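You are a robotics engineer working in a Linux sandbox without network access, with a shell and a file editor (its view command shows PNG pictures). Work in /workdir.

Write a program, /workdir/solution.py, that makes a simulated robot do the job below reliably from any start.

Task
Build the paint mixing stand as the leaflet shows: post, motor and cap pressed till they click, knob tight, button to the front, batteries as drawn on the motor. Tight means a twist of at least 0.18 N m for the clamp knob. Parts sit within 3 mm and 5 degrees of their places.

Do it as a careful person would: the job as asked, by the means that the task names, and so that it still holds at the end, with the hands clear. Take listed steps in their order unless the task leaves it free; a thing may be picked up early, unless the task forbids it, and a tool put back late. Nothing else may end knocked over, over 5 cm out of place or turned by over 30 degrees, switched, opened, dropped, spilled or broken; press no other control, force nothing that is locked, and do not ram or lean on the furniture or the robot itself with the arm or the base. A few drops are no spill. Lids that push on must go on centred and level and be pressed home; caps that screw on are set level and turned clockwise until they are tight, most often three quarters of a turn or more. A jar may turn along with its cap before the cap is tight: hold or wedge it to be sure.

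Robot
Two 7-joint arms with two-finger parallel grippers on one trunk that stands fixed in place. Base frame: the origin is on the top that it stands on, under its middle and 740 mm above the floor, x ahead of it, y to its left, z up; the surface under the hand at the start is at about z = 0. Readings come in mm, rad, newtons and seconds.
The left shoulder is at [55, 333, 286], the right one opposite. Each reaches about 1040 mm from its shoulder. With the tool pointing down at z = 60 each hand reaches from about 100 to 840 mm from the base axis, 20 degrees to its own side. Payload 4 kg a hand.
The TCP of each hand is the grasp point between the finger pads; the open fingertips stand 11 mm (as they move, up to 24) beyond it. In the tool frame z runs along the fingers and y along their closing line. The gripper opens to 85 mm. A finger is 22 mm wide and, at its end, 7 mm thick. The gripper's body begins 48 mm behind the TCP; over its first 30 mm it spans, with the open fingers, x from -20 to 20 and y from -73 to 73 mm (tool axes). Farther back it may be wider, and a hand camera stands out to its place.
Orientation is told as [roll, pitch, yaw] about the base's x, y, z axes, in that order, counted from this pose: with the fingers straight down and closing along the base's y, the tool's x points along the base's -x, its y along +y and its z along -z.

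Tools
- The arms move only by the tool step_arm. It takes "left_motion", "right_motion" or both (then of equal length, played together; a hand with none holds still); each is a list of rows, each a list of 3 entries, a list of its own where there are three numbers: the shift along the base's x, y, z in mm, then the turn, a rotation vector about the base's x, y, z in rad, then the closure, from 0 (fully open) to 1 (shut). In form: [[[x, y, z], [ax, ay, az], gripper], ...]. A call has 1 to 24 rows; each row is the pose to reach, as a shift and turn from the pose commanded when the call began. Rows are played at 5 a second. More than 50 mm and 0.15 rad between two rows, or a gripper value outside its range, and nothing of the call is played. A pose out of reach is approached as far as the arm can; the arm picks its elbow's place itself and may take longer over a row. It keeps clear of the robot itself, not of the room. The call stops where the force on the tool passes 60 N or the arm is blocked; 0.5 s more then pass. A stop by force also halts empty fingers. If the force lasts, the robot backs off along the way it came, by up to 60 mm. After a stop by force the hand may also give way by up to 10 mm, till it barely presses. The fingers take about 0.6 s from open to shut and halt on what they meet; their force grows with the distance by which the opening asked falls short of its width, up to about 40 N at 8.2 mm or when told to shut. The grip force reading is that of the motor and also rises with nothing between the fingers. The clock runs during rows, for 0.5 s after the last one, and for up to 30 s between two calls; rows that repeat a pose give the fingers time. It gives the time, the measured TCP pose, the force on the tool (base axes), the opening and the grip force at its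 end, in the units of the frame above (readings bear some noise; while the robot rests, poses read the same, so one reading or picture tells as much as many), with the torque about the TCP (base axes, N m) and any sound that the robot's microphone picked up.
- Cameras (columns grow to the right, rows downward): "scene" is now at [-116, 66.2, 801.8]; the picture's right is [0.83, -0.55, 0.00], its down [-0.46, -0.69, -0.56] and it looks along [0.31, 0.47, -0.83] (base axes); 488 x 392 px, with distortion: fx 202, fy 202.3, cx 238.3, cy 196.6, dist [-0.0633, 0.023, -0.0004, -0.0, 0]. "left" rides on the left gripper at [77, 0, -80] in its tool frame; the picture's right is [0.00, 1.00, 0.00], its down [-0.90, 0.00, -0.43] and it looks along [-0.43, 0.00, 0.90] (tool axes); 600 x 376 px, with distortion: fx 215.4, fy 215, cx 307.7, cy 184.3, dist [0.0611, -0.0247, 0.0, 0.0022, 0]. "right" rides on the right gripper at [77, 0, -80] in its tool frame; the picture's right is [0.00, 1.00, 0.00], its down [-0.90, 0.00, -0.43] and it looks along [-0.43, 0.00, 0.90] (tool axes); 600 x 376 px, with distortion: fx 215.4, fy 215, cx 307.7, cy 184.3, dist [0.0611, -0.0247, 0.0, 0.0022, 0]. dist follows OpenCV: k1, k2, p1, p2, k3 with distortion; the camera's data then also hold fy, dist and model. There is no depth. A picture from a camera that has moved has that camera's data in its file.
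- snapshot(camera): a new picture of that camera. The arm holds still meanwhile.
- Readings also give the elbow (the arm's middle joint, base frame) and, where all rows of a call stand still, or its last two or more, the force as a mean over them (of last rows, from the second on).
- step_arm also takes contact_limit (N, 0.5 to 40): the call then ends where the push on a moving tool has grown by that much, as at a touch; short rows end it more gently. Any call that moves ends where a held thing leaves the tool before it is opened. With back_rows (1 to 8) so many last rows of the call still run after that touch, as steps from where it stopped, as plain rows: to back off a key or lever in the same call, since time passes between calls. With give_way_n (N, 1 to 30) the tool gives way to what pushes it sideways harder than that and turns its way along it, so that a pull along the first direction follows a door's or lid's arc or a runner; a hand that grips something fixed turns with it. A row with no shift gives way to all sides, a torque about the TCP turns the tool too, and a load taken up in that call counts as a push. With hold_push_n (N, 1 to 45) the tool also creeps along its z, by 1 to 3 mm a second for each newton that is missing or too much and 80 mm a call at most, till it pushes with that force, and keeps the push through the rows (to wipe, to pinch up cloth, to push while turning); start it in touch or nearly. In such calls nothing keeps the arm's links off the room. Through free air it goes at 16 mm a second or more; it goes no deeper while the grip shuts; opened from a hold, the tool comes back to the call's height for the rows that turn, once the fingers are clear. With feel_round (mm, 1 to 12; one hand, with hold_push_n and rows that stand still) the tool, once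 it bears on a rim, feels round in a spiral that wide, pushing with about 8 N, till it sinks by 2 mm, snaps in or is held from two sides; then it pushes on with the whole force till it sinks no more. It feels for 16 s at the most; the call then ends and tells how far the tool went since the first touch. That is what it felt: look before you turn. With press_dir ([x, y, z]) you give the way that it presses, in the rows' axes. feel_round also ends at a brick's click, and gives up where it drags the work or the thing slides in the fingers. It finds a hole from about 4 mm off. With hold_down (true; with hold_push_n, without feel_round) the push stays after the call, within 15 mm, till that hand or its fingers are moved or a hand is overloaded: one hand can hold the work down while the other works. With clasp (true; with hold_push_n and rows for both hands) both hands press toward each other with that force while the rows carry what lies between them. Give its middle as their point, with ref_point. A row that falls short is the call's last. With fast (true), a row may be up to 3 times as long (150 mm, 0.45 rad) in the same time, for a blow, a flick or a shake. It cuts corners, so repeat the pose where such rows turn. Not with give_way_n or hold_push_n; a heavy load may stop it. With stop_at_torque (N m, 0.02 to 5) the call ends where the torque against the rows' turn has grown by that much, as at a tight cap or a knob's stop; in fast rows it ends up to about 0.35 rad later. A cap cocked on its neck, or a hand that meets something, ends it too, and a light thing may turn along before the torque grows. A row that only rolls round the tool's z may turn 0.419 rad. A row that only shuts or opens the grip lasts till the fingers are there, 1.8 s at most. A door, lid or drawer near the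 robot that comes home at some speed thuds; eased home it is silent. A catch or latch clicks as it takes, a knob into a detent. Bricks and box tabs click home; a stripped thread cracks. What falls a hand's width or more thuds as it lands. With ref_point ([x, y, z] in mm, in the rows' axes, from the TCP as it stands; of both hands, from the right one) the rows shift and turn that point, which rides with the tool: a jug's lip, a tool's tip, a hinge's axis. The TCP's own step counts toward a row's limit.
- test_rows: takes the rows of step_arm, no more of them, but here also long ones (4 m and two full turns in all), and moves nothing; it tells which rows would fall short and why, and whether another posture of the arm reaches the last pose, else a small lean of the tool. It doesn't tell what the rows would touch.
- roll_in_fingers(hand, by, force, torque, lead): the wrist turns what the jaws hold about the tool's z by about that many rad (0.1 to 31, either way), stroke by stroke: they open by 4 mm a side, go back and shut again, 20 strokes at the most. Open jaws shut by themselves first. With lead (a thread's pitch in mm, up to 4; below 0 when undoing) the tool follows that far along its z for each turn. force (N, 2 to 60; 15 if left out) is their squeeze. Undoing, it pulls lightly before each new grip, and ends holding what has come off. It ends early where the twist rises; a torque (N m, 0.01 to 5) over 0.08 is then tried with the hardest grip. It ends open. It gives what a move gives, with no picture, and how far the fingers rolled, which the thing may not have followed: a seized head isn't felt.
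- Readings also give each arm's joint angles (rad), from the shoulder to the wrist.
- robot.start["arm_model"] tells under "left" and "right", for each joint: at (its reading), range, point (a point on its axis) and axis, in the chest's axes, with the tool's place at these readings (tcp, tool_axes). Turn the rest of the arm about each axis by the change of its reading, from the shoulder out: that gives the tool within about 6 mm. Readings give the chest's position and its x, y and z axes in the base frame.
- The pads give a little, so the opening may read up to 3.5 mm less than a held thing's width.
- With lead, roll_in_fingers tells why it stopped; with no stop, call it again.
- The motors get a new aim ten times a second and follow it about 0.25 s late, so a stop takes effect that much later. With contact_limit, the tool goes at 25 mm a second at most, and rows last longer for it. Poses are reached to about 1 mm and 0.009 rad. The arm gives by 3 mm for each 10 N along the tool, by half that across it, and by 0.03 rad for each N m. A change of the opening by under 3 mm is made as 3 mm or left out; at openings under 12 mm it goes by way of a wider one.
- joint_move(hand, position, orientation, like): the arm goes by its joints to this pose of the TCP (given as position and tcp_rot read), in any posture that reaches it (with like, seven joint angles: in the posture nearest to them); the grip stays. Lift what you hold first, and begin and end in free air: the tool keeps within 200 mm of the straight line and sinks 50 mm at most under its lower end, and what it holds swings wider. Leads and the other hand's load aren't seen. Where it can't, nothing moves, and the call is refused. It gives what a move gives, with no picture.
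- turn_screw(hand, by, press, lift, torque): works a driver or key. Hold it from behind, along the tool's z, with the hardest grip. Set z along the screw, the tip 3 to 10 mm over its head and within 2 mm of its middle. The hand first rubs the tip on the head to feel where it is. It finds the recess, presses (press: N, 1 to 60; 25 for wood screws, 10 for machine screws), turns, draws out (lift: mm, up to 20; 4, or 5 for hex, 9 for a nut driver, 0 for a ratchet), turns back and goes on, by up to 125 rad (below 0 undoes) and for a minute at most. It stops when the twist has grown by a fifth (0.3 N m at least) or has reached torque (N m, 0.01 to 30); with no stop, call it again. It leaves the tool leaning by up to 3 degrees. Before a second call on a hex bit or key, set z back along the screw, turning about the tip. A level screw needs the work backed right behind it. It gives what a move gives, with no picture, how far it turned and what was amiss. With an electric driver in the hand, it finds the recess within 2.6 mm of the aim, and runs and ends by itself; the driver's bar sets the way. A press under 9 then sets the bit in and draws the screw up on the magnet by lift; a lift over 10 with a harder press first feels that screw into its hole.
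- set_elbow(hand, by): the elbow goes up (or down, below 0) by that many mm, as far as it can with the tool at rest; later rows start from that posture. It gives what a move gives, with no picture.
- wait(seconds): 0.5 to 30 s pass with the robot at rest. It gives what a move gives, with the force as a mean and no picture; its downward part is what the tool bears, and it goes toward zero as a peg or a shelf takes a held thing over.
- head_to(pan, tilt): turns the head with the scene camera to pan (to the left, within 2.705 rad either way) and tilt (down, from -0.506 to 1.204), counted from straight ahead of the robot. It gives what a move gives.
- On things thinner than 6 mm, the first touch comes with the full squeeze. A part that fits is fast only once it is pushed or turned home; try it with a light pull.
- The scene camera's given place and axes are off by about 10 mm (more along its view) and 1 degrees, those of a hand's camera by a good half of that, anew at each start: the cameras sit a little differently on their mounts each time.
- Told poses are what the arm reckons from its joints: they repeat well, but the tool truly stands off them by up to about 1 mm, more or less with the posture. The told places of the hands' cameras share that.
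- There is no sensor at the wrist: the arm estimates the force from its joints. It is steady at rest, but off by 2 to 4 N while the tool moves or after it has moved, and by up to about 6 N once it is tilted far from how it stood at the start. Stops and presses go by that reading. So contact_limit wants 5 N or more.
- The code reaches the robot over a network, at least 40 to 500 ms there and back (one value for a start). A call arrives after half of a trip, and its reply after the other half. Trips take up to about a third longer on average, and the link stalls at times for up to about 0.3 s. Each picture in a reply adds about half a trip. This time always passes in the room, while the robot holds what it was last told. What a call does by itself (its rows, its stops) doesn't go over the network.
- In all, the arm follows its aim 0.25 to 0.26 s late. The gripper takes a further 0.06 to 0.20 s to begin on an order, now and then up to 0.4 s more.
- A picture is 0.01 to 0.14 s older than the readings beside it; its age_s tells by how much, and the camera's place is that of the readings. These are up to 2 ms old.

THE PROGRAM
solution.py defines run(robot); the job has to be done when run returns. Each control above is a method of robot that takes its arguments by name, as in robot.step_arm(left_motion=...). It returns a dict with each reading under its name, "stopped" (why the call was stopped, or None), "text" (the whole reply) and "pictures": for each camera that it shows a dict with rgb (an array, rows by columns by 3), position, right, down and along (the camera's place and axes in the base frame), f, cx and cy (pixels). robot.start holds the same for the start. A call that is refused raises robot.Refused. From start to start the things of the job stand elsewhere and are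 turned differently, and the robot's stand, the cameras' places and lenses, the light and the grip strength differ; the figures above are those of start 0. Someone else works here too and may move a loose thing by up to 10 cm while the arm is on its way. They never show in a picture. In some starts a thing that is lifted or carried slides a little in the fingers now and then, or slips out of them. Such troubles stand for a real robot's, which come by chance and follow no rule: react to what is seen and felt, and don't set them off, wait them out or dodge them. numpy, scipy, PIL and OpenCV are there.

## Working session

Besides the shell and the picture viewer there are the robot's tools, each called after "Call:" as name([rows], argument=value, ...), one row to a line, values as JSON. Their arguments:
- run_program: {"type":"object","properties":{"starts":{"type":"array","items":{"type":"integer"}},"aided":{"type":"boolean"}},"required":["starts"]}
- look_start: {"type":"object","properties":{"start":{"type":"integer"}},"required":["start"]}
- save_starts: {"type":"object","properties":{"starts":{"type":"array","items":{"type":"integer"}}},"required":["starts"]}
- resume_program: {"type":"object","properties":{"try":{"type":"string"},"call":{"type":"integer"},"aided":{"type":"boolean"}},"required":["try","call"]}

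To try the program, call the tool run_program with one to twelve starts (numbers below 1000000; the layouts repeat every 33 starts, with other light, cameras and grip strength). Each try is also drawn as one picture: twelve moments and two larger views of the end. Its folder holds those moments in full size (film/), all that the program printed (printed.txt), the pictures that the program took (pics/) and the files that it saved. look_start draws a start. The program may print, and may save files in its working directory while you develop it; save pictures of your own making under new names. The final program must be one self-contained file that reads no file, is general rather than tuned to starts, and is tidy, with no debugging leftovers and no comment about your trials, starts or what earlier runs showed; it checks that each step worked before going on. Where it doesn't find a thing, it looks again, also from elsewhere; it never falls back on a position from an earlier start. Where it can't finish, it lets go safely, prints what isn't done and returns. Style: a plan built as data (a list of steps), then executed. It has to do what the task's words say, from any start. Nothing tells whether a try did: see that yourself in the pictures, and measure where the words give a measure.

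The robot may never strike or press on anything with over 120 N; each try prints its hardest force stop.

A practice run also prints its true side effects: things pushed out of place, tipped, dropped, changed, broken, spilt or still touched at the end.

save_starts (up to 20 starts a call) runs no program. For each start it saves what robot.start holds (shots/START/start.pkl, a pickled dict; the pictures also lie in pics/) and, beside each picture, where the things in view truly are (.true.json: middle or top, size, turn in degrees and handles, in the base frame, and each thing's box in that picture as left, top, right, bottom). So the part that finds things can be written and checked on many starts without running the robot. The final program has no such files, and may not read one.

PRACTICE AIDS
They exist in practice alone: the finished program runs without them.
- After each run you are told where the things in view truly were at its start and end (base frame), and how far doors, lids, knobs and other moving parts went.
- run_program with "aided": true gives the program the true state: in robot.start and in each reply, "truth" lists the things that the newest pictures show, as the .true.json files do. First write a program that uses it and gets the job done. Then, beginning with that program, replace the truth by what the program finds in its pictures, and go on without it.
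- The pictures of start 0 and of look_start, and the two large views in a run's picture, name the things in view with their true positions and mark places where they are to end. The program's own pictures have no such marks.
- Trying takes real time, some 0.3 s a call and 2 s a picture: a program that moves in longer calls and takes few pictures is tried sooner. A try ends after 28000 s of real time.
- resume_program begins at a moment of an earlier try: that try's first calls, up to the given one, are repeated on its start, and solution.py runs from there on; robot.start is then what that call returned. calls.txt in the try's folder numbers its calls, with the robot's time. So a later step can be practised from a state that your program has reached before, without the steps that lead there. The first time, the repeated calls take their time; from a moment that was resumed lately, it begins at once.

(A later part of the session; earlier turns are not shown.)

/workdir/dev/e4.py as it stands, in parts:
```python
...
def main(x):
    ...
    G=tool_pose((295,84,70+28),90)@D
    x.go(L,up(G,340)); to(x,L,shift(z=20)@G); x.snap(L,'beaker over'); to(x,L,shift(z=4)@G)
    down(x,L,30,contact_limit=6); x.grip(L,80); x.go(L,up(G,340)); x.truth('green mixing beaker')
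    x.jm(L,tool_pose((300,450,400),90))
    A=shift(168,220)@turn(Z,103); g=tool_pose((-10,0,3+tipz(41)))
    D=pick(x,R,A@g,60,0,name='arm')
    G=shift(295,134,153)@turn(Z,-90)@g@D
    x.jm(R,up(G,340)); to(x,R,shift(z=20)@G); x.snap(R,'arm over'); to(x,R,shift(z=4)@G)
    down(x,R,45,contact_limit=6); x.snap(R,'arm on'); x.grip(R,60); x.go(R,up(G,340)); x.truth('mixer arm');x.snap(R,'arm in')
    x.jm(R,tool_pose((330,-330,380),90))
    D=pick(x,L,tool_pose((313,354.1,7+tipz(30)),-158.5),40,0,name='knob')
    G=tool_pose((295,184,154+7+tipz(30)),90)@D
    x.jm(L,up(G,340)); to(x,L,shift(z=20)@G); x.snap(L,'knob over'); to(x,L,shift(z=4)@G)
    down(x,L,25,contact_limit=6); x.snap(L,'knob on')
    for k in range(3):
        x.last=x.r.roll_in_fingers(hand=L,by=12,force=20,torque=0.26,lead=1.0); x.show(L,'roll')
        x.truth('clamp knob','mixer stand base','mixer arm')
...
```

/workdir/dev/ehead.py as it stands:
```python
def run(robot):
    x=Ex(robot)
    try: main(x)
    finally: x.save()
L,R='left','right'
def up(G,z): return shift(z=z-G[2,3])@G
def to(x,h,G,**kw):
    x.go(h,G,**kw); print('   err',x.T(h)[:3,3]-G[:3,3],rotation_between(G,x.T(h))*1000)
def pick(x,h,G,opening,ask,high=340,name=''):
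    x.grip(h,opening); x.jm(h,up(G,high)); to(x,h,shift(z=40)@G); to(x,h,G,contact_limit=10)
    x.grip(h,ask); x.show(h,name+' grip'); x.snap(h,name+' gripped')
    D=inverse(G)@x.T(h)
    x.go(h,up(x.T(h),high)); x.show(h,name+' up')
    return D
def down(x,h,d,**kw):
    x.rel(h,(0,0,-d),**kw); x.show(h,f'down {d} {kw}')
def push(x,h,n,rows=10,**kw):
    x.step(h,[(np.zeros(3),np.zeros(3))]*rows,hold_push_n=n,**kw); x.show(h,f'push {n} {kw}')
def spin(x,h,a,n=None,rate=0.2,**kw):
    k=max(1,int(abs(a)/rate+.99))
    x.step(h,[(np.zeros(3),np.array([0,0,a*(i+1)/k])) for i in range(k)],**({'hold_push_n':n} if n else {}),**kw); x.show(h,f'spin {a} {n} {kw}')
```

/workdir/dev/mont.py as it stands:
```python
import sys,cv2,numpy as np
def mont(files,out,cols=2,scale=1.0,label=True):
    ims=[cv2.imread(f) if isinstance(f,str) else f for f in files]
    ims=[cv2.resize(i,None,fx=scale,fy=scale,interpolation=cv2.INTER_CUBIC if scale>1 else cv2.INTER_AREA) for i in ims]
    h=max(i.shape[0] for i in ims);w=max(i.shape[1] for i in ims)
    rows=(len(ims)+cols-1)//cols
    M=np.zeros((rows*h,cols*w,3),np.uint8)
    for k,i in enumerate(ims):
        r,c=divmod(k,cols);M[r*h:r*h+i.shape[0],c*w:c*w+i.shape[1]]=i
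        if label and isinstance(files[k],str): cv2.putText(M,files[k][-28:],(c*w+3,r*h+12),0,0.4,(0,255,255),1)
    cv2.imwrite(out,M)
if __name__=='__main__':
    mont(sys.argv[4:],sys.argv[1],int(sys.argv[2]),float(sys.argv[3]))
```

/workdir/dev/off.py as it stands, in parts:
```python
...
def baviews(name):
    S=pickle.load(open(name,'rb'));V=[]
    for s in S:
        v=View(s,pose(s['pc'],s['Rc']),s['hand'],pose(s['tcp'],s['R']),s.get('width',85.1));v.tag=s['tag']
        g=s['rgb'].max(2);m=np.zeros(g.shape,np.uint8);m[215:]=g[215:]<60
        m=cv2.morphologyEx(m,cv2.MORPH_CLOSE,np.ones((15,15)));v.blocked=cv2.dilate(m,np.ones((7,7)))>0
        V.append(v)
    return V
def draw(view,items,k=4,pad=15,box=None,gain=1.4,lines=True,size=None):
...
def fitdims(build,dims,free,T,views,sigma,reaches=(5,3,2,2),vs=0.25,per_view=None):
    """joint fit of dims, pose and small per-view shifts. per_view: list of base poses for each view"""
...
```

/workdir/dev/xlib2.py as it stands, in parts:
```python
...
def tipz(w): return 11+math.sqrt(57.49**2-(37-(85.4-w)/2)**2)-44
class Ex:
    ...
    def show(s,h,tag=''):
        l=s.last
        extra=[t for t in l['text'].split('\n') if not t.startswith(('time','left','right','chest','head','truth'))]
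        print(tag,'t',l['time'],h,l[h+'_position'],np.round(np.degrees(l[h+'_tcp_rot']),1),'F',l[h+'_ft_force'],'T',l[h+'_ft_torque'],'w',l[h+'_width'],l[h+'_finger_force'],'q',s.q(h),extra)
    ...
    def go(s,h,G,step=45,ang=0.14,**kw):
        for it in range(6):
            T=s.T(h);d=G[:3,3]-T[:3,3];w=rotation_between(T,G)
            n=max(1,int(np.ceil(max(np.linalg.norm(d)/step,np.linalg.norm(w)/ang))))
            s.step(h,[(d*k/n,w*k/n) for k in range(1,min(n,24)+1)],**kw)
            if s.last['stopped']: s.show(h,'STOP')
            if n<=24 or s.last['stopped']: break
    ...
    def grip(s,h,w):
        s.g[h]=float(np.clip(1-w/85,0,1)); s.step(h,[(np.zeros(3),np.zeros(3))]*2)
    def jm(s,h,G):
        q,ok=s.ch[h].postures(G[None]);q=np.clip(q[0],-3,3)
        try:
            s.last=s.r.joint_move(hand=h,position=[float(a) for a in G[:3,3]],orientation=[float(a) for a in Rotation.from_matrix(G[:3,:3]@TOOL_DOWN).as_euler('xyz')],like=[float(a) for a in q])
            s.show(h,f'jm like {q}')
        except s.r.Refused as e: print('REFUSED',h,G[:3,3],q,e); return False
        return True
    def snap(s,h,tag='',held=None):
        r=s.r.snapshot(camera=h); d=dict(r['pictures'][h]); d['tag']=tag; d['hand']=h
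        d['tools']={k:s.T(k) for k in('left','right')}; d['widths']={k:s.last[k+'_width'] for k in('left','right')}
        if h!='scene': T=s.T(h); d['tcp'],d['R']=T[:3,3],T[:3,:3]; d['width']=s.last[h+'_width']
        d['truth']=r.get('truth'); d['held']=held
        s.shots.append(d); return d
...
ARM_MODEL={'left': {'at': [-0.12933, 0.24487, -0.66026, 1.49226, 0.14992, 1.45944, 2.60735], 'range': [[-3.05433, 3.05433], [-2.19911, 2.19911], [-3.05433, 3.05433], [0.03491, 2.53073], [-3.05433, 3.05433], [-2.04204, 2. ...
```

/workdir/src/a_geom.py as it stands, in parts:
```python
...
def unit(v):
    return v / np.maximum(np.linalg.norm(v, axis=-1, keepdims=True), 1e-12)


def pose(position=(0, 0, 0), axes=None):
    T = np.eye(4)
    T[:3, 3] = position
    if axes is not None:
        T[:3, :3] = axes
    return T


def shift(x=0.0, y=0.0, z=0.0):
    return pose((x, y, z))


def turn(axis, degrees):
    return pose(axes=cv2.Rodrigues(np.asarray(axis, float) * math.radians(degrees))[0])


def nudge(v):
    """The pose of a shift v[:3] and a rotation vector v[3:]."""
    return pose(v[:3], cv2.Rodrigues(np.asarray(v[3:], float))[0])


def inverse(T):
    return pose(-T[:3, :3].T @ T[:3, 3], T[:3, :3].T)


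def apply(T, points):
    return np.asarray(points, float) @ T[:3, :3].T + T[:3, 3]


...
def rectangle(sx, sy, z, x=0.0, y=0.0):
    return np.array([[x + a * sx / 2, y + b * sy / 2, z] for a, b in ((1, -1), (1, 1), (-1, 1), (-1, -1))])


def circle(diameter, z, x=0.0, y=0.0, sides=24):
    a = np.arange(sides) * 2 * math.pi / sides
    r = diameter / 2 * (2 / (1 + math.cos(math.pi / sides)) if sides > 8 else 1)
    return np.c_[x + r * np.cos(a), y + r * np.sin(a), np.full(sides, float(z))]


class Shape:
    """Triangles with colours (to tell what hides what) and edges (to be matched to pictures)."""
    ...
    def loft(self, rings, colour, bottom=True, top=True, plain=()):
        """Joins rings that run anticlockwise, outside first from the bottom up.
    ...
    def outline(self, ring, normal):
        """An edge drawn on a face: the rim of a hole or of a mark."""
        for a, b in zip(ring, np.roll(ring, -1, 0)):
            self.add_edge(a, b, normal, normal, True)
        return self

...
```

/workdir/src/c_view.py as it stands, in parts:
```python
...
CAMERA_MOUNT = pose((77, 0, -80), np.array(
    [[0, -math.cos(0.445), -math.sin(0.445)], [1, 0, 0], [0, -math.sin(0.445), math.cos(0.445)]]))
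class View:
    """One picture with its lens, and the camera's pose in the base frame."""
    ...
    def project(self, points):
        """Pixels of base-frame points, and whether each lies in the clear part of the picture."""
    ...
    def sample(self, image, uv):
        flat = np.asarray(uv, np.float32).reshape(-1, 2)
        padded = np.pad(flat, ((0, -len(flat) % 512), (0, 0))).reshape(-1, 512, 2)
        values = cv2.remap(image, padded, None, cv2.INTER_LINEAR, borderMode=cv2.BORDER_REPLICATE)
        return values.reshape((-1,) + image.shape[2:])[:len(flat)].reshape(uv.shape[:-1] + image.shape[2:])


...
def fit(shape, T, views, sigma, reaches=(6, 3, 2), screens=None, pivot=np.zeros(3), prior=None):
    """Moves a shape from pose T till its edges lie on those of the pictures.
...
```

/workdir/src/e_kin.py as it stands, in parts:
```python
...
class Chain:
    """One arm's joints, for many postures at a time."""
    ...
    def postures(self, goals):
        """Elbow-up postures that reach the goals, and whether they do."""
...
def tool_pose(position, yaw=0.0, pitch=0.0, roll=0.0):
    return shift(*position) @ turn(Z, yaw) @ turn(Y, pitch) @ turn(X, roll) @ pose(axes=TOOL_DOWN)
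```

```bash
cd /workdir; cut -c1-330 runs/011_start1/printed.txt | sed 's/ q \[[^]]*\]//' | head -60
```

```text
spin 1.5 None {} t 365.0 left [295.3, 185.4, 171.4] [-0.7  0.7 49.5] F [0.8, -2.1, -2.8] T [0.34, 0.11, 0.06] w 45.2 0.1 []
spin -0.2 None {} t 366.0 left [295.7, 185.3, 171.7] [-0.9  0.6 37.7] F [0.3, -2.0, -2.4] T [0.32, 0.07, -0.07] w 45.2 0.1 []
grip t 367.7 left [295.1, 185.9, 171.7] [-0.7  0.7 37.8] F [-0.7, 0.3, -1.8] T [0.35, 0.14, 0.03] w 29.5 45.3 []
spin -0.5 None {'stop_at_torque': 0.3} t 368.8 left [295.1, 186.0, 171.7] [-0.6  0.7 36.8] F [0.4, -0.9, -2.9] T [0.3, 0.18, -0.09] w 29.5 45.4 ['stopped in row 2 (left hand): the torque grew by the amount asked; the commanded pose is now the measured one']
   TRUE clamp knob [295.0, 185.0, 152.0] 143.0 0 [142.0, 162.0] {}
   TRUE mixer stand base [295.0, 125.0, 24.0] -90.0 0 [0.0, 48.0] {}
open t 370.8 left [295.1, 186.0, 171.7] [-0.6  0.7 37.4] F [0.6, -1.7, -2.8] T [0.25, 0.19, 0.16] w 36.4 0.0 []
grip t 372.4 left [295.1, 186.0, 171.8] [-0.6  0.6 37.4] F [0.7, -1.7, -2.4] T [0.27, 0.22, 0.18] w 29.5 45.8 []
spin -0.5 None {'stop_at_torque': 0.3} t 373.6 left [295.1, 185.9, 171.8] [-0.5  0.7 36.3] F [-0.2, -1.9, -1.7] T [0.41, -0.02, -0.15] w 29.2 45.7 ['stopped in row 2 (left hand): the torque grew by the amount asked; the commanded pose is now the measured one']
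   TRUE clamp knob [295.0, 185.0, 152.0] 142.0 0 [142.0, 162.0] {}
   TRUE mixer stand base [295.0, 125.0, 24.0] -90.0 0 [0.0, 48.0] {}
open t 375.5 left [295.1, 186.0, 171.7] [-0.6  0.6 37. ] F [-0.1, -2.3, -2.5] T [0.35, -0.08, 0.15] w 36.4 0.0 []
grip t 376.9 left [295.1, 186.0, 171.8] [-0.6  0.6 37. ] F [-0.1, -2.4, -2.4] T [0.37, -0.09, 0.16] w 29.2 45.6 []
spin -0.5 None {'stop_at_torque': 0.3} t 378.1 left [295.1, 185.9, 171.8] [-0.6  0.6 36. ] F [0.3, -1.5, -2.0] T [0.27, -0.02, -0.22] w 29.2 45.6 ['stopped in row 2 (left hand): the torque grew by the amount asked; the commanded pose is now the measured one']
   TRUE clamp knob [295.0, 185.0, 152.0] 141.0 0 [142.0, 162.0] {}
   TRUE mixer stand base [295.0, 125.0, 24.0] -90.0 0 [0.0, 48.0] {}
open t 379.9 left [295.1, 186.0, 171.7] [-0.6  0.5 36.6] F [0.0, -1.8, -2.2] T [0.19, -0.03, 0.09] w 36.4 0.1 []
grip t 381.4 left [295.1, 186.0, 171.8] [-0.5  0.5 36.6] F [0.0, -1.8, -2.1] T [0.19, -0.06, 0.09] w 29.2 46.0 []
spin -0.5 None {'stop_at_torque': 0.3} t 382.6 left [295.2, 186.0, 171.8] [-0.5  0.5 35.1] F [-0.3, -1.3, -1.3] T [0.27, -0.18, -0.26] w 29.2 45.6 ['stopped in row 2 (left hand): the torque grew by the amount asked; the commanded pose is now the measured one']
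   TRUE clamp knob [295.0, 185.0, 152.0] 140.0 0 [142.0, 162.0] {}
   TRUE mixer stand base [295.0, 125.0, 24.0] -90.0 0 [0.0, 48.0] {}
open t 384.6 left [295.2, 186.0, 171.8] [-0.5  0.5 35.8] F [-0.5, -1.9, -1.9] T [0.2, -0.16, 0.11] w 36.4 0.2 []
grip t 386.2 left [295.2, 186.0, 171.8] [-0.5  0.5 35.8] F [-0.6, -1.8, -1.8] T [0.19, -0.16, 0.12] w 29.2 45.9 []
spin -0.05 None {} t 387.2 left [295.4, 186.1, 171.8] [-0.5  0.5 34.1] F [-0.7, -2.0, -1.9] T [0.27, -0.18, 0.69] w 29.2 45.9 []
spin -0.05 None {} t 388.3 left [295.5, 186.2, 171.8] [-0.5  0.6 30.9] F [-0.6, -2.0, -1.8] T [0.13, -0.2, 0.65] w 29.2 46.0 []
spin -0.05 None {} t 389.3 left [295.7, 186.2, 171.9] [-0.4  0.6 28.2] F [-0.7, -2.0, -1.3] T [0.28, -0.08, 0.6] w 29.5 45.8 []
spin -0.05 None {} t 390.4 left [295.6, 186.1, 171.9] [-0.4  0.6 25.4] F [-0.2, -1.8, -1.2] T [0.07, -0.14, 0.63] w 29.5 45.5 []
   TRUE clamp knob [295.0, 185.0, 152.0] 132.0 0 [142.0, 161.0] {}
   TRUE mixer stand base [295.0, 125.0, 24.0] -90.0 0 [0.0, 48.0] {}
spin -0.05 None {} t 391.9 left [295.7, 186.1, 171.9] [-0.4  0.7 23. ] F [-0.7, -2.0, -0.8] T [0.01, -0.2, 0.64] w 29.5 45.7 []
spin -0.05 None {} t 393.0 left [295.7, 186.0, 171.9] [-0.3  0.7 20.1] F [-0.4, -2.1, -0.3] T [-0.07, -0.26, 0.7] w 29.5 46.4 []
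spin -0.05 None {} t 394.0 left [295.6, 185.9, 171.9] [-0.3  0.6 17.4] F [0.7, -1.2, -0.5] T [0.15, -0.41, 0.83] w 29.5 46.0 []
spin -0.05 None {} t 395.0 left [295.5, 185.9, 171.9] [-0.3  0.6 14.3] F [-1.6, -2.6, -0.8] T [0.15, -0.2, 0.71] w 30.1 45.2 []
   TRUE clamp knob [295.0, 185.0, 152.0] 125.0 0 [142.0, 161.0] {}
   TRUE mixer stand base [295.0, 125.0, 24.0] -90.0 0 [0.0, 48.0] {}
spin -0.05 None {} t 396.5 left [295.9, 185.9, 171.6] [-0.6  0.7 11.5] F [-0.1, -2.0, -1.1] T [0.04, -0.08, 0.69] w 30.1 45.7 []
spin -0.05 None {} t 397.5 left [294.9, 185.5, 171.6] [-0.6  0.7  8. ] F [-0.3, -2.8, -1.6] T [0.35, -0.19, 0.56] w 30.4 45.8 []
spin -0.05 None {} t 398.5 left [295.0, 185.5, 171.6] [-0.6  0.7  5.2] F [-0.7, -2.3, -1.6] T [0.21, -0.18, 0.5] w 30.4 45.8 []
spin -0.05 None {} t 399.7 left [295.2, 185.5, 171.6] [-0.5  0.8  2.4] F [-1.1, -2.6, -1.6] T [0.29, -0.16, 0.48] w 30.4 45.5 []
   TRUE clamp knob [295.0, 185.0, 152.0] 125.0 0 [142.0, 161.0] {}
   TRUE mixer stand base [295.0, 125.0, 24.0] -90.0 0 [0.0, 48.0] {}
spin -0.05 None {} t 401.2 left [295.1, 185.5, 171.6] [-0.5  0.5 -0.7] F [-1.4, -3.1, -2.5] T [0.42, -0.12, 0.46] w 30.1 46.0 []
spin -0.05 None {} t 402.3 left [295.2, 185.4, 171.7] [-0.4  0.6 -3.5] F [-0.8, -3.1, -2.2] T [0.38, -0.01, 0.41] w 30.1 45.6 []
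spin -0.05 None {} t 403.3 left [295.3, 185.3, 171.7] [-0.4  0.6 -6.8] F [-0.5, -2.1, -1.6] T [0.23, 0.03, 0.31] w 29.5 45.7 []
spin -0.05 None {} t 404.4 left [295.3, 185.3, 171.7] [-0.4  0.6 -9.2] F [-1.0, -1.9, -0.9] T [0.27, -0.07, 0.53] w 29.5 45.4 []
   TRUE clamp knob [295.0, 185.0, 152.0] 124.0 0 [142.0, 161.0] {}
   TRUE mixer stand base [295.0, 125.0, 24.0] -90.0 0 [0.0, 48.0] {}
```

```bash
cd /workdir && cat > dev/t2.py <<'E'
exec(open('dev/off.py').read())
V=baviews('dev/ba_004_start1.pkl')
def crops(V,P,r,n=12,size=300):
    out=[]
    for i,v in enumerate(V):
        uv,ok=v.project(np.array([P],float));d=np.linalg.norm(v.camera[:3,3]-P)
        if ok[0]: out.append((d,i,uv[0]))
    ims=[]
    for d,i,uv in sorted(out)[:n]:
        h=int(r*215/d*1.3);b=[max(0,int(uv[0]-h)),max(0,int(uv[1]-h)),int(uv[0]+h),int(uv[1]+h)]
        V[i].tag=str(i);ims.append(draw(V[i],[],box=b,size=size))
    return ims
if __name__=='__main__':
  mont(crops(V,np.array([287,283,19.]),60,8,440)+crops(V,np.array([369,-117,160.]),22,4,440),'dev/m.png',4)
E
python3 dev/t2.py
```

```text
(no output)
```

View /workdir/dev/m.png

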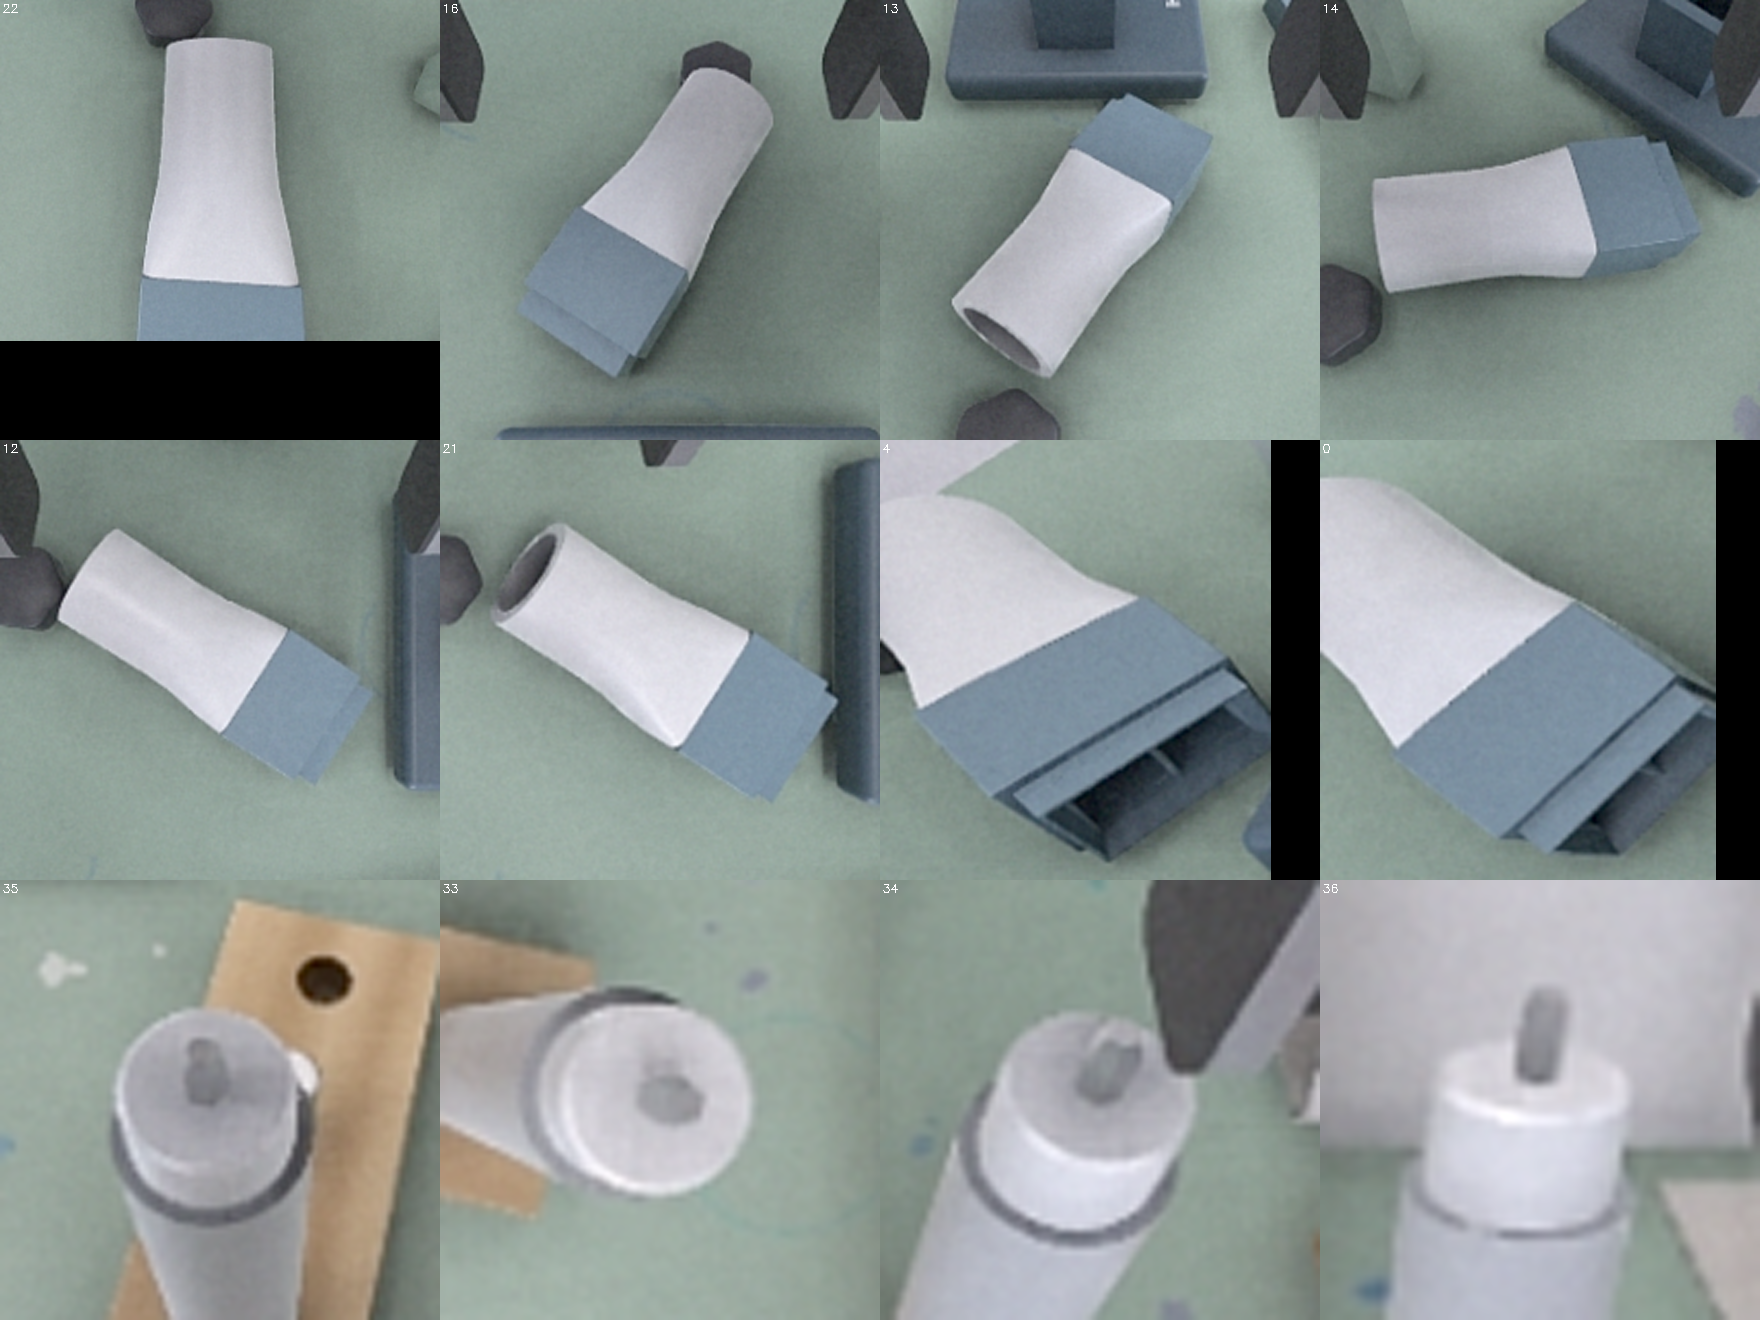

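```bash
cd /workdir && cat > dev/f3.py <<'E'
exec(open('dev/off.py').read())
V=baviews('dev/ba_004_start1.pkl')
def squircle(sx,sy,z,p,sides=24):
    a=np.arange(sides)*2*math.pi/sides;c,s=np.cos(a),np.sin(a)
    return np.c_[sx/2*np.sign(c)*np.abs(c)**(2/p),sy/2*np.sign(s)*np.abs(s)**(2/p),np.full(sides,z)]
def motor(d0,di,d1,z1,z2,z3,z4,L,W,l,w):
    s=Shape().loft([circle(d0,0),circle(d1,z1),squircle(L-.5,W-.5,z2,8)],'white',top=False,plain=(1,2)).outline(circle(di,0),-Z)
    s.loft([rectangle(L,W,z2),rectangle(L,W,z3)],'slate')
    return s.loft([rectangle(l,w,z3),rectangle(l,w,z4)],'slate',False)
d=dict(d0=34,di=28,d1=34,z1=40,z2=68,z3=96,z4=102,L=42,W=26,l=38,w=22)
T=shift(287,283,19)@turn(Z,-33)@turn(X,99)@shift(0,2,-51)
vs=[V[i] for i in(22,16,13,14,12,21,4,0,17)]
d,P,Ts=fitdims(motor,d,[k for k in d if k!='z4'],T,vs,[3,3,3,2,2,2],reaches=(8,6,4,3,2,2))
print(P,apply(P,[[0,0,51],[0,-2,51],[0,-13,d['z3']],[0,-11,102],[0,-17,0]]))
mont([draw(v,[(motor(**d),T)],size=440) for v,T in list(zip(vs,Ts))[:8]],'dev/m.png',4)
E
python3 dev/f3.py
```

```text
d0=35.96(0.11) di=27.66(0.36) d1=36.26(0.11) z1=35.23(0.60) z2=63.98(0.05) z3=93.72(0.06) L=41.89(0.06) W=26.26(0.15) l=37.42(0.12) w=21.83(0.16) support 0.84
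  pose [314.37 325.75  27.76] yaw -33.11 lean 99.22
[[  0.84  -0.09  -0.54 314.37]
 [ -0.55  -0.13  -0.83 325.75]
 [  0.     0.99  -0.16  27.76]
 [  0.     0.     0.     1.  ]] [[286.89 283.57  19.59]
 [287.07 283.84  17.61]
 [265.05 249.96  -0.08]
 [260.41 242.85   0.56]
 [315.9  328.    10.98]]
```

View /workdir/dev/m.png

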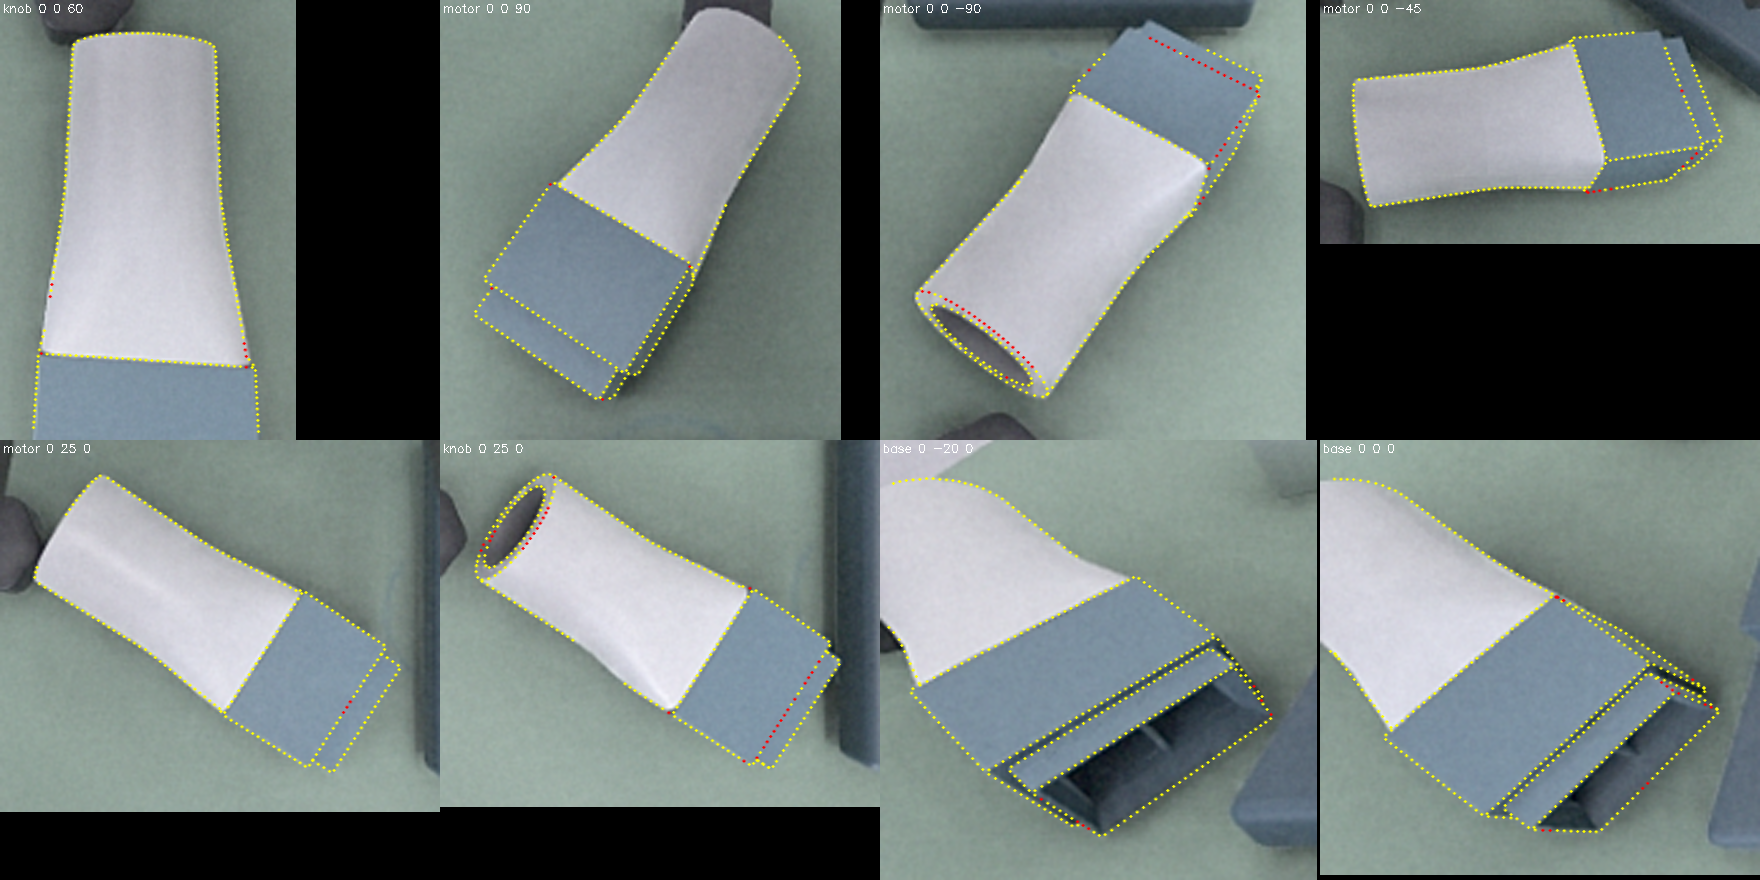

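```bash
cd /workdir && grep -n "Rc\|pc" dev/ba.py | head; cat > dev/emodels.py <<'E'
CAL={'left':[0.17,-1.88,5.31,.0023,.0042,.0075],'right':[2.27,0.37,-8.75,-.0006,-.0049,.0013]}
def view_of(d):
    cam=pose(d['position'],np.c_[d['right'],d['down'],d['along']]);cam[:3,:3]=Rotation.from_matrix(cam[:3,:3]).as_matrix()
    v=View(d,cam@nudge(CAL[d['hand']]),d['hand'],d['tools'][d['hand']],d['width']);v.tag=d['tag'];return v
def squircle(sx,sy,z,p,sides=24):
    a=np.arange(sides)*2*math.pi/sides;c,s=np.cos(a),np.sin(a)
    return np.c_[sx/2*np.sign(c)*np.abs(c)**(2/p),sy/2*np.sign(s)*np.abs(s)**(2/p),np.full(sides,z)]
def motor(d0=36,di=27.7,d1=36.2,z1=35,z2=64,z3=93.8,z4=102,L=42,W=26.2,l=37.4,w=21.8):
    s=Shape().loft([circle(d0,0),circle(d1,z1),squircle(L-.5,W-.5,z2,8)],'white',top=False,plain=(1,2)).outline(circle(di,0),-Z)
    s.loft([rectangle(L,W,z2),rectangle(L,W,z3)],'slate')
    return s.loft([rectangle(l,w,z3),rectangle(l,w,z4)],'slate',False)
def tr(x,h,*names):
    r=x.r.snapshot(camera=h)
    for t in r.get('truth') or []:
        if t['name'] in names: print('   TRUE',t['name'],t['centre'],t['yaw'],t['tilt'],t['foot_top_z'])
def aimcam(target,dist,yaw,pitch=0,off=0.3,roll=0):
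    P=tool_pose((0,0,0),yaw,pitch,roll); cam=P@CAMERA_MOUNT
    P[:3,3]=np.array(target,float)-unit(cam[:3,2]-cam[:3,1]*off)*dist-cam[:3,3]
    return P
E
cat > dev/e6.py <<'E'
def main(x):
    x.g[L]=1-45/85; x.g[R]=1-60/85
    x.go(L,up(x.T(L),340))
    D=pick(x,L,tool_pose((369,-117,150+tipz(23)),90),50,0,high=360,name='whisk')
    x.snap(L,'whisk held'); x.snap(R,'whisk side')
    G=tool_pose((295,85,150+tipz(23)-30+149),90)@D
    x.go(L,up(G,380)); x.snap(R,'whisk side'); to(x,L,shift(z=20)@G); x.snap(L,'whisk over'); to(x,L,shift(z=4)@G)
    down(x,L,140,contact_limit=6); x.snap(L,'whisk on'); x.grip(L,45); x.go(L,up(G,300)); x.snap(L,'whisk in'); tr(x,L,'long whisk','mixer motor')
    x.jm(L,tool_pose((300,320,300),57))
    x.go(L,tool_pose((300,320,200),57))
    T=shift(284,281,19)@turn(Z,-34)@turn(X,99.2)@shift(0,0,-51)
    f=fit(motor(),T,[view_of(x.snap(L,'motor'))],[3,0.3,3,0.5,3,0.5],reaches=(8,5,3,2)); print(f)
    M=f.pose
    # tool comes from the back and the top
    g=shift(0,0,72)@turn(X,-45)@pose(axes=np.c_[[0,-1,0],[-1,0,0],[0,0,-1]])@shift(0,0,-6)
    G=M@g; print(G)
    x.grip(L,60); x.jm(L,up(G,300)); x.go(L,shift(z=50)@G); to(x,L,G,contact_limit=8); x.grip(L,0); x.show(L,'motor grip'); x.snap(L,'motor gripped')
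    x.go(L,up(G,300))
    S=shift(240,330)@turn(Z,90)
    G=S@g
    x.jm(L,up(G,300)); x.snap(L,'motor held'); x.go(L,shift(z=10)@G); down(x,L,20,contact_limit=6); x.grip(L,60); x.go(L,x.T(L)@shift(z=-60)); x.snap(L,'motor stands'); tr(x,L,'mixer motor')
    x.go(L,up(x.T(L),300))
E
cat src/a_geom.py src/c_view.py src/e_kin.py dev/xlib2.py dev/ehead.py dev/emodels.py dev/e6.py > solution.py
python3 - <<'E'
exec(open('/workdir/solution.py').read())
ch=Chain(ARM_MODEL['left'],pose((0,0.1,285.8)))
g=shift(0,0,72)@turn(X,-45)@pose(axes=np.c_[[0,-1,0],[-1,0,0],[0,0,-1]])@shift(0,0,-6)
for gg in (g,g@turn(Z,180)):
  M=shift(284,281,19)@turn(Z,-34)@turn(X,99.2)@shift(0,0,-51)
  for G in (M@gg,shift(240,330)@turn(Z,90)@gg,shift(400,330)@turn(Z,90)@gg,shift(400,330)@turn(Z,0)@gg,shift(400,330)@turn(Z,180)@gg):
    print(G[:3,3],G[:3,2],apply(G,[77,0,-80]),np.linalg.det(G),ch.postures(G[None]),Chain(ARM_MODEL['right'],pose((0,0.1,285.8))).postures(G[None]))
E
```

```text
99:    for s,a,b,c in zip(S,R,p,v): s['Rc']=a;s['pc']=b;print(s['tag'].ljust(20),np.r_[a@c[:3],a@c[3:]*10])
[269.69 259.78  19.15] [ 0.45  0.67 -0.58] [208.22 168.65   3.5 ] 0.9999999999999997 (array([[ 1.33,  1.02,  0.01,  2.35,  0.99,  0.8 , -0.23]]), array([ True])) (array([[ 1.39,  1.  , -0.  ,  2.03,  2.69,  0.85,  0.06]]), array([ True]))
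[235.76 330.    76.24] [ 0.71 -0.   -0.71] [233.64 330.   187.26] 1.0 (array([[ 2.67,  1.42, -0.87,  3.04,  2.18,  0.44,  0.3 ]]), array([False])) (array([[ 1.63,  1.17,  0.  ,  0.91,  0.83,  1.26, -1.99]]), array([ True]))
[395.76 330.    76.24] [ 0.71 -0.   -0.71] [393.64 330.   187.26] 1.0 (array([[-0.  ,  1.12,  0.01,  3.01,  3.15,  1.77, -3.14]]), array([ True])) (array([[ 1.39,  1.19,  0.  ,  0.86,  0.88,  1.12, -1.81]]), array([ True]))
[400.   334.24  76.24] [ 0.   -0.71 -0.71] [400.   336.36 187.26] 1.0 (array([[-0.58,  0.77,  0.01,  2.  , -0.76,  1.03,  2.78]]), array([ True])) (array([[ 1.25,  1.5 , -0.09,  0.14,  0.33,  2.21, -2.71]]), array([False]))
[400.   325.76  76.24] [ 0.    0.71 -0.71] [400.   323.64 187.26] 1.0 (array([[ 0.58,  0.77,  0.01,  2.  ,  0.76,  1.02, -2.77]]), array([ True])) (array([[ 0.9 ,  0.96, -0.01,  1.46, -1.43,  0.45,  1.93]]), array([ True]))
[269.69 259.78  19.15] [ 0.45  0.67 -0.58] [258.59 243.33 128.4 ] 0.9999999999999998 (array([[1.33, 1.02, 0.01, 2.35, 0.99, 0.8 , 2.91]]), array([ True])) (array([[ 1.39,  1.  , -0.  ,  2.03,  2.69,  0.85, -3.08]]), array([ True]))
[235.76 330.    76.24] [ 0.71 -0.   -0.71] [124.74 330.    78.36] 1.0 (array([[ 2.67,  1.42, -0.87,  3.04,  2.18,  0.44, -2.84]]), array([False])) (array([[1.63, 1.17, 0.  , 0.91, 0.83, 1.26, 1.15]]), array([ True]))
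[395.76 330.    76.24] [ 0.71 -0.   -0.71] [284.74 330.    78.36] 1.0 (array([[-0.  ,  1.12,  0.01,  3.01,  3.15,  1.77, -0.  ]]), array([ True])) (array([[1.39, 1.19, 0.  , 0.86, 0.88, 1.12, 1.33]]), array([ True]))
[400.   334.24  76.24] [ 0.   -0.71 -0.71] [400.   445.26  78.36] 1.0 (array([[-0.58,  0.77,  0.01,  2.  , -0.76,  1.03, -0.36]]), array([ True])) (array([[ 1.25,  1.5 , -0.09,  0.14,  0.33,  2.21,  0.43]]), array([False]))
[400.   325.76  76.24] [ 0.    0.71 -0.71] [400.   214.74  78.36] 1.0 (array([[0.58, 0.77, 0.01, 2.  , 0.76, 1.02, 0.37]]), array([ True])) (array([[ 0.9 ,  0.96, -0.01,  1.46, -1.43,  0.45, -1.21]]), array([ True]))
```

```bash
cd /workdir && python3 - <<'E'
s=open('dev/e6.py').read()
s=s.replace("g=shift(0,0,72)@turn(X,-45)@pose(axes=np.c_[[0,-1,0],[-1,0,0],[0,0,-1]])@shift(0,0,-6)","g=shift(0,0,74)@turn(X,-90)@pose(axes=np.c_[[0,-1,0],[-1,0,0],[0,0,-1]])@shift(0,0,-12)")
s=s.replace("S=shift(240,330)@turn(Z,90)","S=shift(330,330)@turn(Z,0)").replace("x.grip(L,60); x.jm(L,up(G,300)); x.go(L,shift(z=50)@G)","x.grip(L,54); x.jm(L,up(G,300)); x.go(L,shift(z=150)@G); x.go(L,shift(z=50)@G,contact_limit=10)")
s=s.replace("x.jm(L,up(G,300)); x.snap(L,'motor held')","x.go(L,up(G,300)); x.show(L,'turned'); x.snap(L,'motor held')")
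s=s.replace("x.go(L,tool_pose((300,320,200),57))","x.go(L,tool_pose((290,290,200),57))")
open('dev/e6.py','w').write(s)
E
cat src/a_geom.py src/c_view.py src/e_kin.py dev/xlib2.py dev/ehead.py dev/emodels.py dev/e6.py > solution.py
python3 - <<'E'
exec(open('/workdir/solution.py').read())
ch=Chain(ARM_MODEL['left'],pose((0,0.1,285.8)))
g=shift(0,0,74)@turn(X,-90)@pose(axes=np.c_[[0,-1,0],[-1,0,0],[0,0,-1]])@shift(0,0,-12)
for gg in (g,):
  M=shift(284,281,19)@turn(Z,-34)@turn(X,99.2)@shift(0,0,-51)
  for G in (M@gg,shift(330,330)@gg,shift(330,330,226)@gg):
    print(G[:3,3],G[:3,2],apply(G,[77,0,-80]),np.linalg.det(G),ch.postures(G[None]))
E
```

```text
[270.23 260.59  27.17] [ 0.09  0.13 -0.99] [220.57 186.97  93.83] 0.9999999999999999 (array([[ 0.54,  0.54,  0.  ,  2.61,  1.66,  0.16, -0.04]]), array([ True]))
[330. 342.  74.] [ 0. -1. -0.] [330. 422. 151.] 1.0 (array([[-0.87,  1.33,  0.01,  1.78, -0.7 ,  1.6 ,  3.12]]), array([ True]))
[330. 342. 300.] [ 0. -1. -0.] [330. 422. 377.] 1.0 (array([[-0.87,  0.77,  0.  ,  1.96, -0.74,  1.89,  2.87]]), array([ True]))
```

```bash
cd /workdir && python3 - <<'E'
s=open('dev/e6.py').read()
a=s.index("    x.grip(L,54)")
b=s[a:].replace('(L,','(R,').replace('x.T(L)','x.T(R)').replace('tr(x,L','tr(x,R').replace('to(x,L','to(x,R').replace('down(x,L','down(x,R').replace("shift(330,330)@turn(Z,0)","shift(140,200)@turn(Z,180)")
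s=s[:a]+"    x.go(L,tool_pose((300,480,400),57))\n"+b
open('dev/e6.py','w').write(s)
E
cat src/a_geom.py src/c_view.py src/e_kin.py dev/xlib2.py dev/ehead.py dev/emodels.py dev/e6.py > solution.py
python3 - <<'E'
exec(open('/workdir/solution.py').read())
ch=Chain(ARM_MODEL['right'],pose((0,0.1,285.8)))
g=shift(0,0,74)@turn(X,-90)@pose(axes=np.c_[[0,-1,0],[-1,0,0],[0,0,-1]])@shift(0,0,-12)
for gg in (g,):
  M=shift(284,281,19)@turn(Z,-34)@turn(X,99.2)@shift(0,0,-51)
  for G in (M@gg,shift(0,0,270)@M@gg,shift(140,200)@turn(Z,180)@gg,shift(140,200,226)@turn(Z,180)@gg):
    print(G[:3,3],G[:3,2],apply(G,[77,0,-80]),np.linalg.det(G),ch.postures(G[None]))
E
```

```text
[270.23 260.59  27.17] [ 0.09  0.13 -0.99] [220.57 186.97  93.83] 0.9999999999999999 (array([[ 1.25,  0.94, -0.  ,  1.34,  0.07,  0.72,  2.82]]), array([ True]))
[270.23 260.59 297.17] [ 0.09  0.13 -0.99] [220.57 186.97 363.83] 0.9999999999999999 (array([[ 1.25,  0.68, -0.  ,  0.92,  0.04,  1.38,  2.87]]), array([ True]))
[140. 188.  74.] [ 0.  1. -0.] [140. 108. 151.] 1.0 (array([[ 1.21,  1.49,  0.01,  2.33, -2.69,  2.2 , -2.87]]), array([ True]))
[140. 188. 300.] [ 0.  1. -0.] [140. 108. 377.] 1.0 (array([[ 1.2 ,  0.69,  0.  ,  2.59, -2.77,  1.7 , -3.09]]), array([ True]))
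```

```bash
cd /workdir && cat > dev/g1.py <<'E'
exec(open('dev/off.py').read()); exec(open('dev/emodels.py').read())
S=pickle.load(open('runs/007_start1/shots.pkl','rb'))
def plane(s,hand,plane_axes,off,rng,k=3.2):
    v=view_of(s);T=s['tools'][hand]
    a,b=np.meshgrid(np.arange(*rng[0],1/k),np.arange(*rng[1],1/k))
    P=np.zeros(a.shape+(3,));P[...,plane_axes[0]]=a;P[...,plane_axes[1]]=b;P[...,3-sum(plane_axes)]=off
    uv,ok=v.project(apply(T,P));im=v.sample(v.rgb,uv)*ok[...,None]
    im=np.clip(255*(im[...,::-1]/255)**0.55,0,255).astype(np.uint8).copy()
    for g in range(-300,300,20):
        x=int((g-rng[0][0])*k);y=int((g-rng[1][0])*k)
        im[:,max(x,0):x+1]=im[:,max(x,0):x+1]*0.6+np.array([0,100,100])*(x>=0);im[max(y,0):y+1]=im[max(y,0):y+1]*0.6+np.array([0,100,100])*(y>=0)
        cv2.putText(im,str(g),(x+2,10),0,0.35,(0,255,255));cv2.putText(im,str(g),(2,y-2),0,0.35,(0,255,255))
    print(s['tag'],apply(inverse(T),v.camera[:3,3]))
    return im
if __name__=='__main__':
  r=((-95,95),(-200,35))
  mont([plane(S[0],'left',(1,2),-12,r),plane(S[5],'left',(1,2),-12,r),plane(S[6],'left',(1,2),-12,r),plane(S[4],'left',(0,2),0,((-80,110),(-220,15))),plane(S[1],'left',(0,2),0,((-80,110),(-220,15))),plane(S[2],'left',(1,2),60,r)],'dev/m.png',3)
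E
python3 dev/g1.py
```

```text
gripper -90 [-263.02   -2.21  -67.65]
gripper w42 [-263.63   -1.36  -66.67]
gripper w14 [-263.63   -1.36  -66.67]
gripper 180 [  -1.43  263.45 -141.9 ]
gripper 180 [ -2.06 262.82 -68.15]
gripper 90 [263.43   0.97 -66.27]
```

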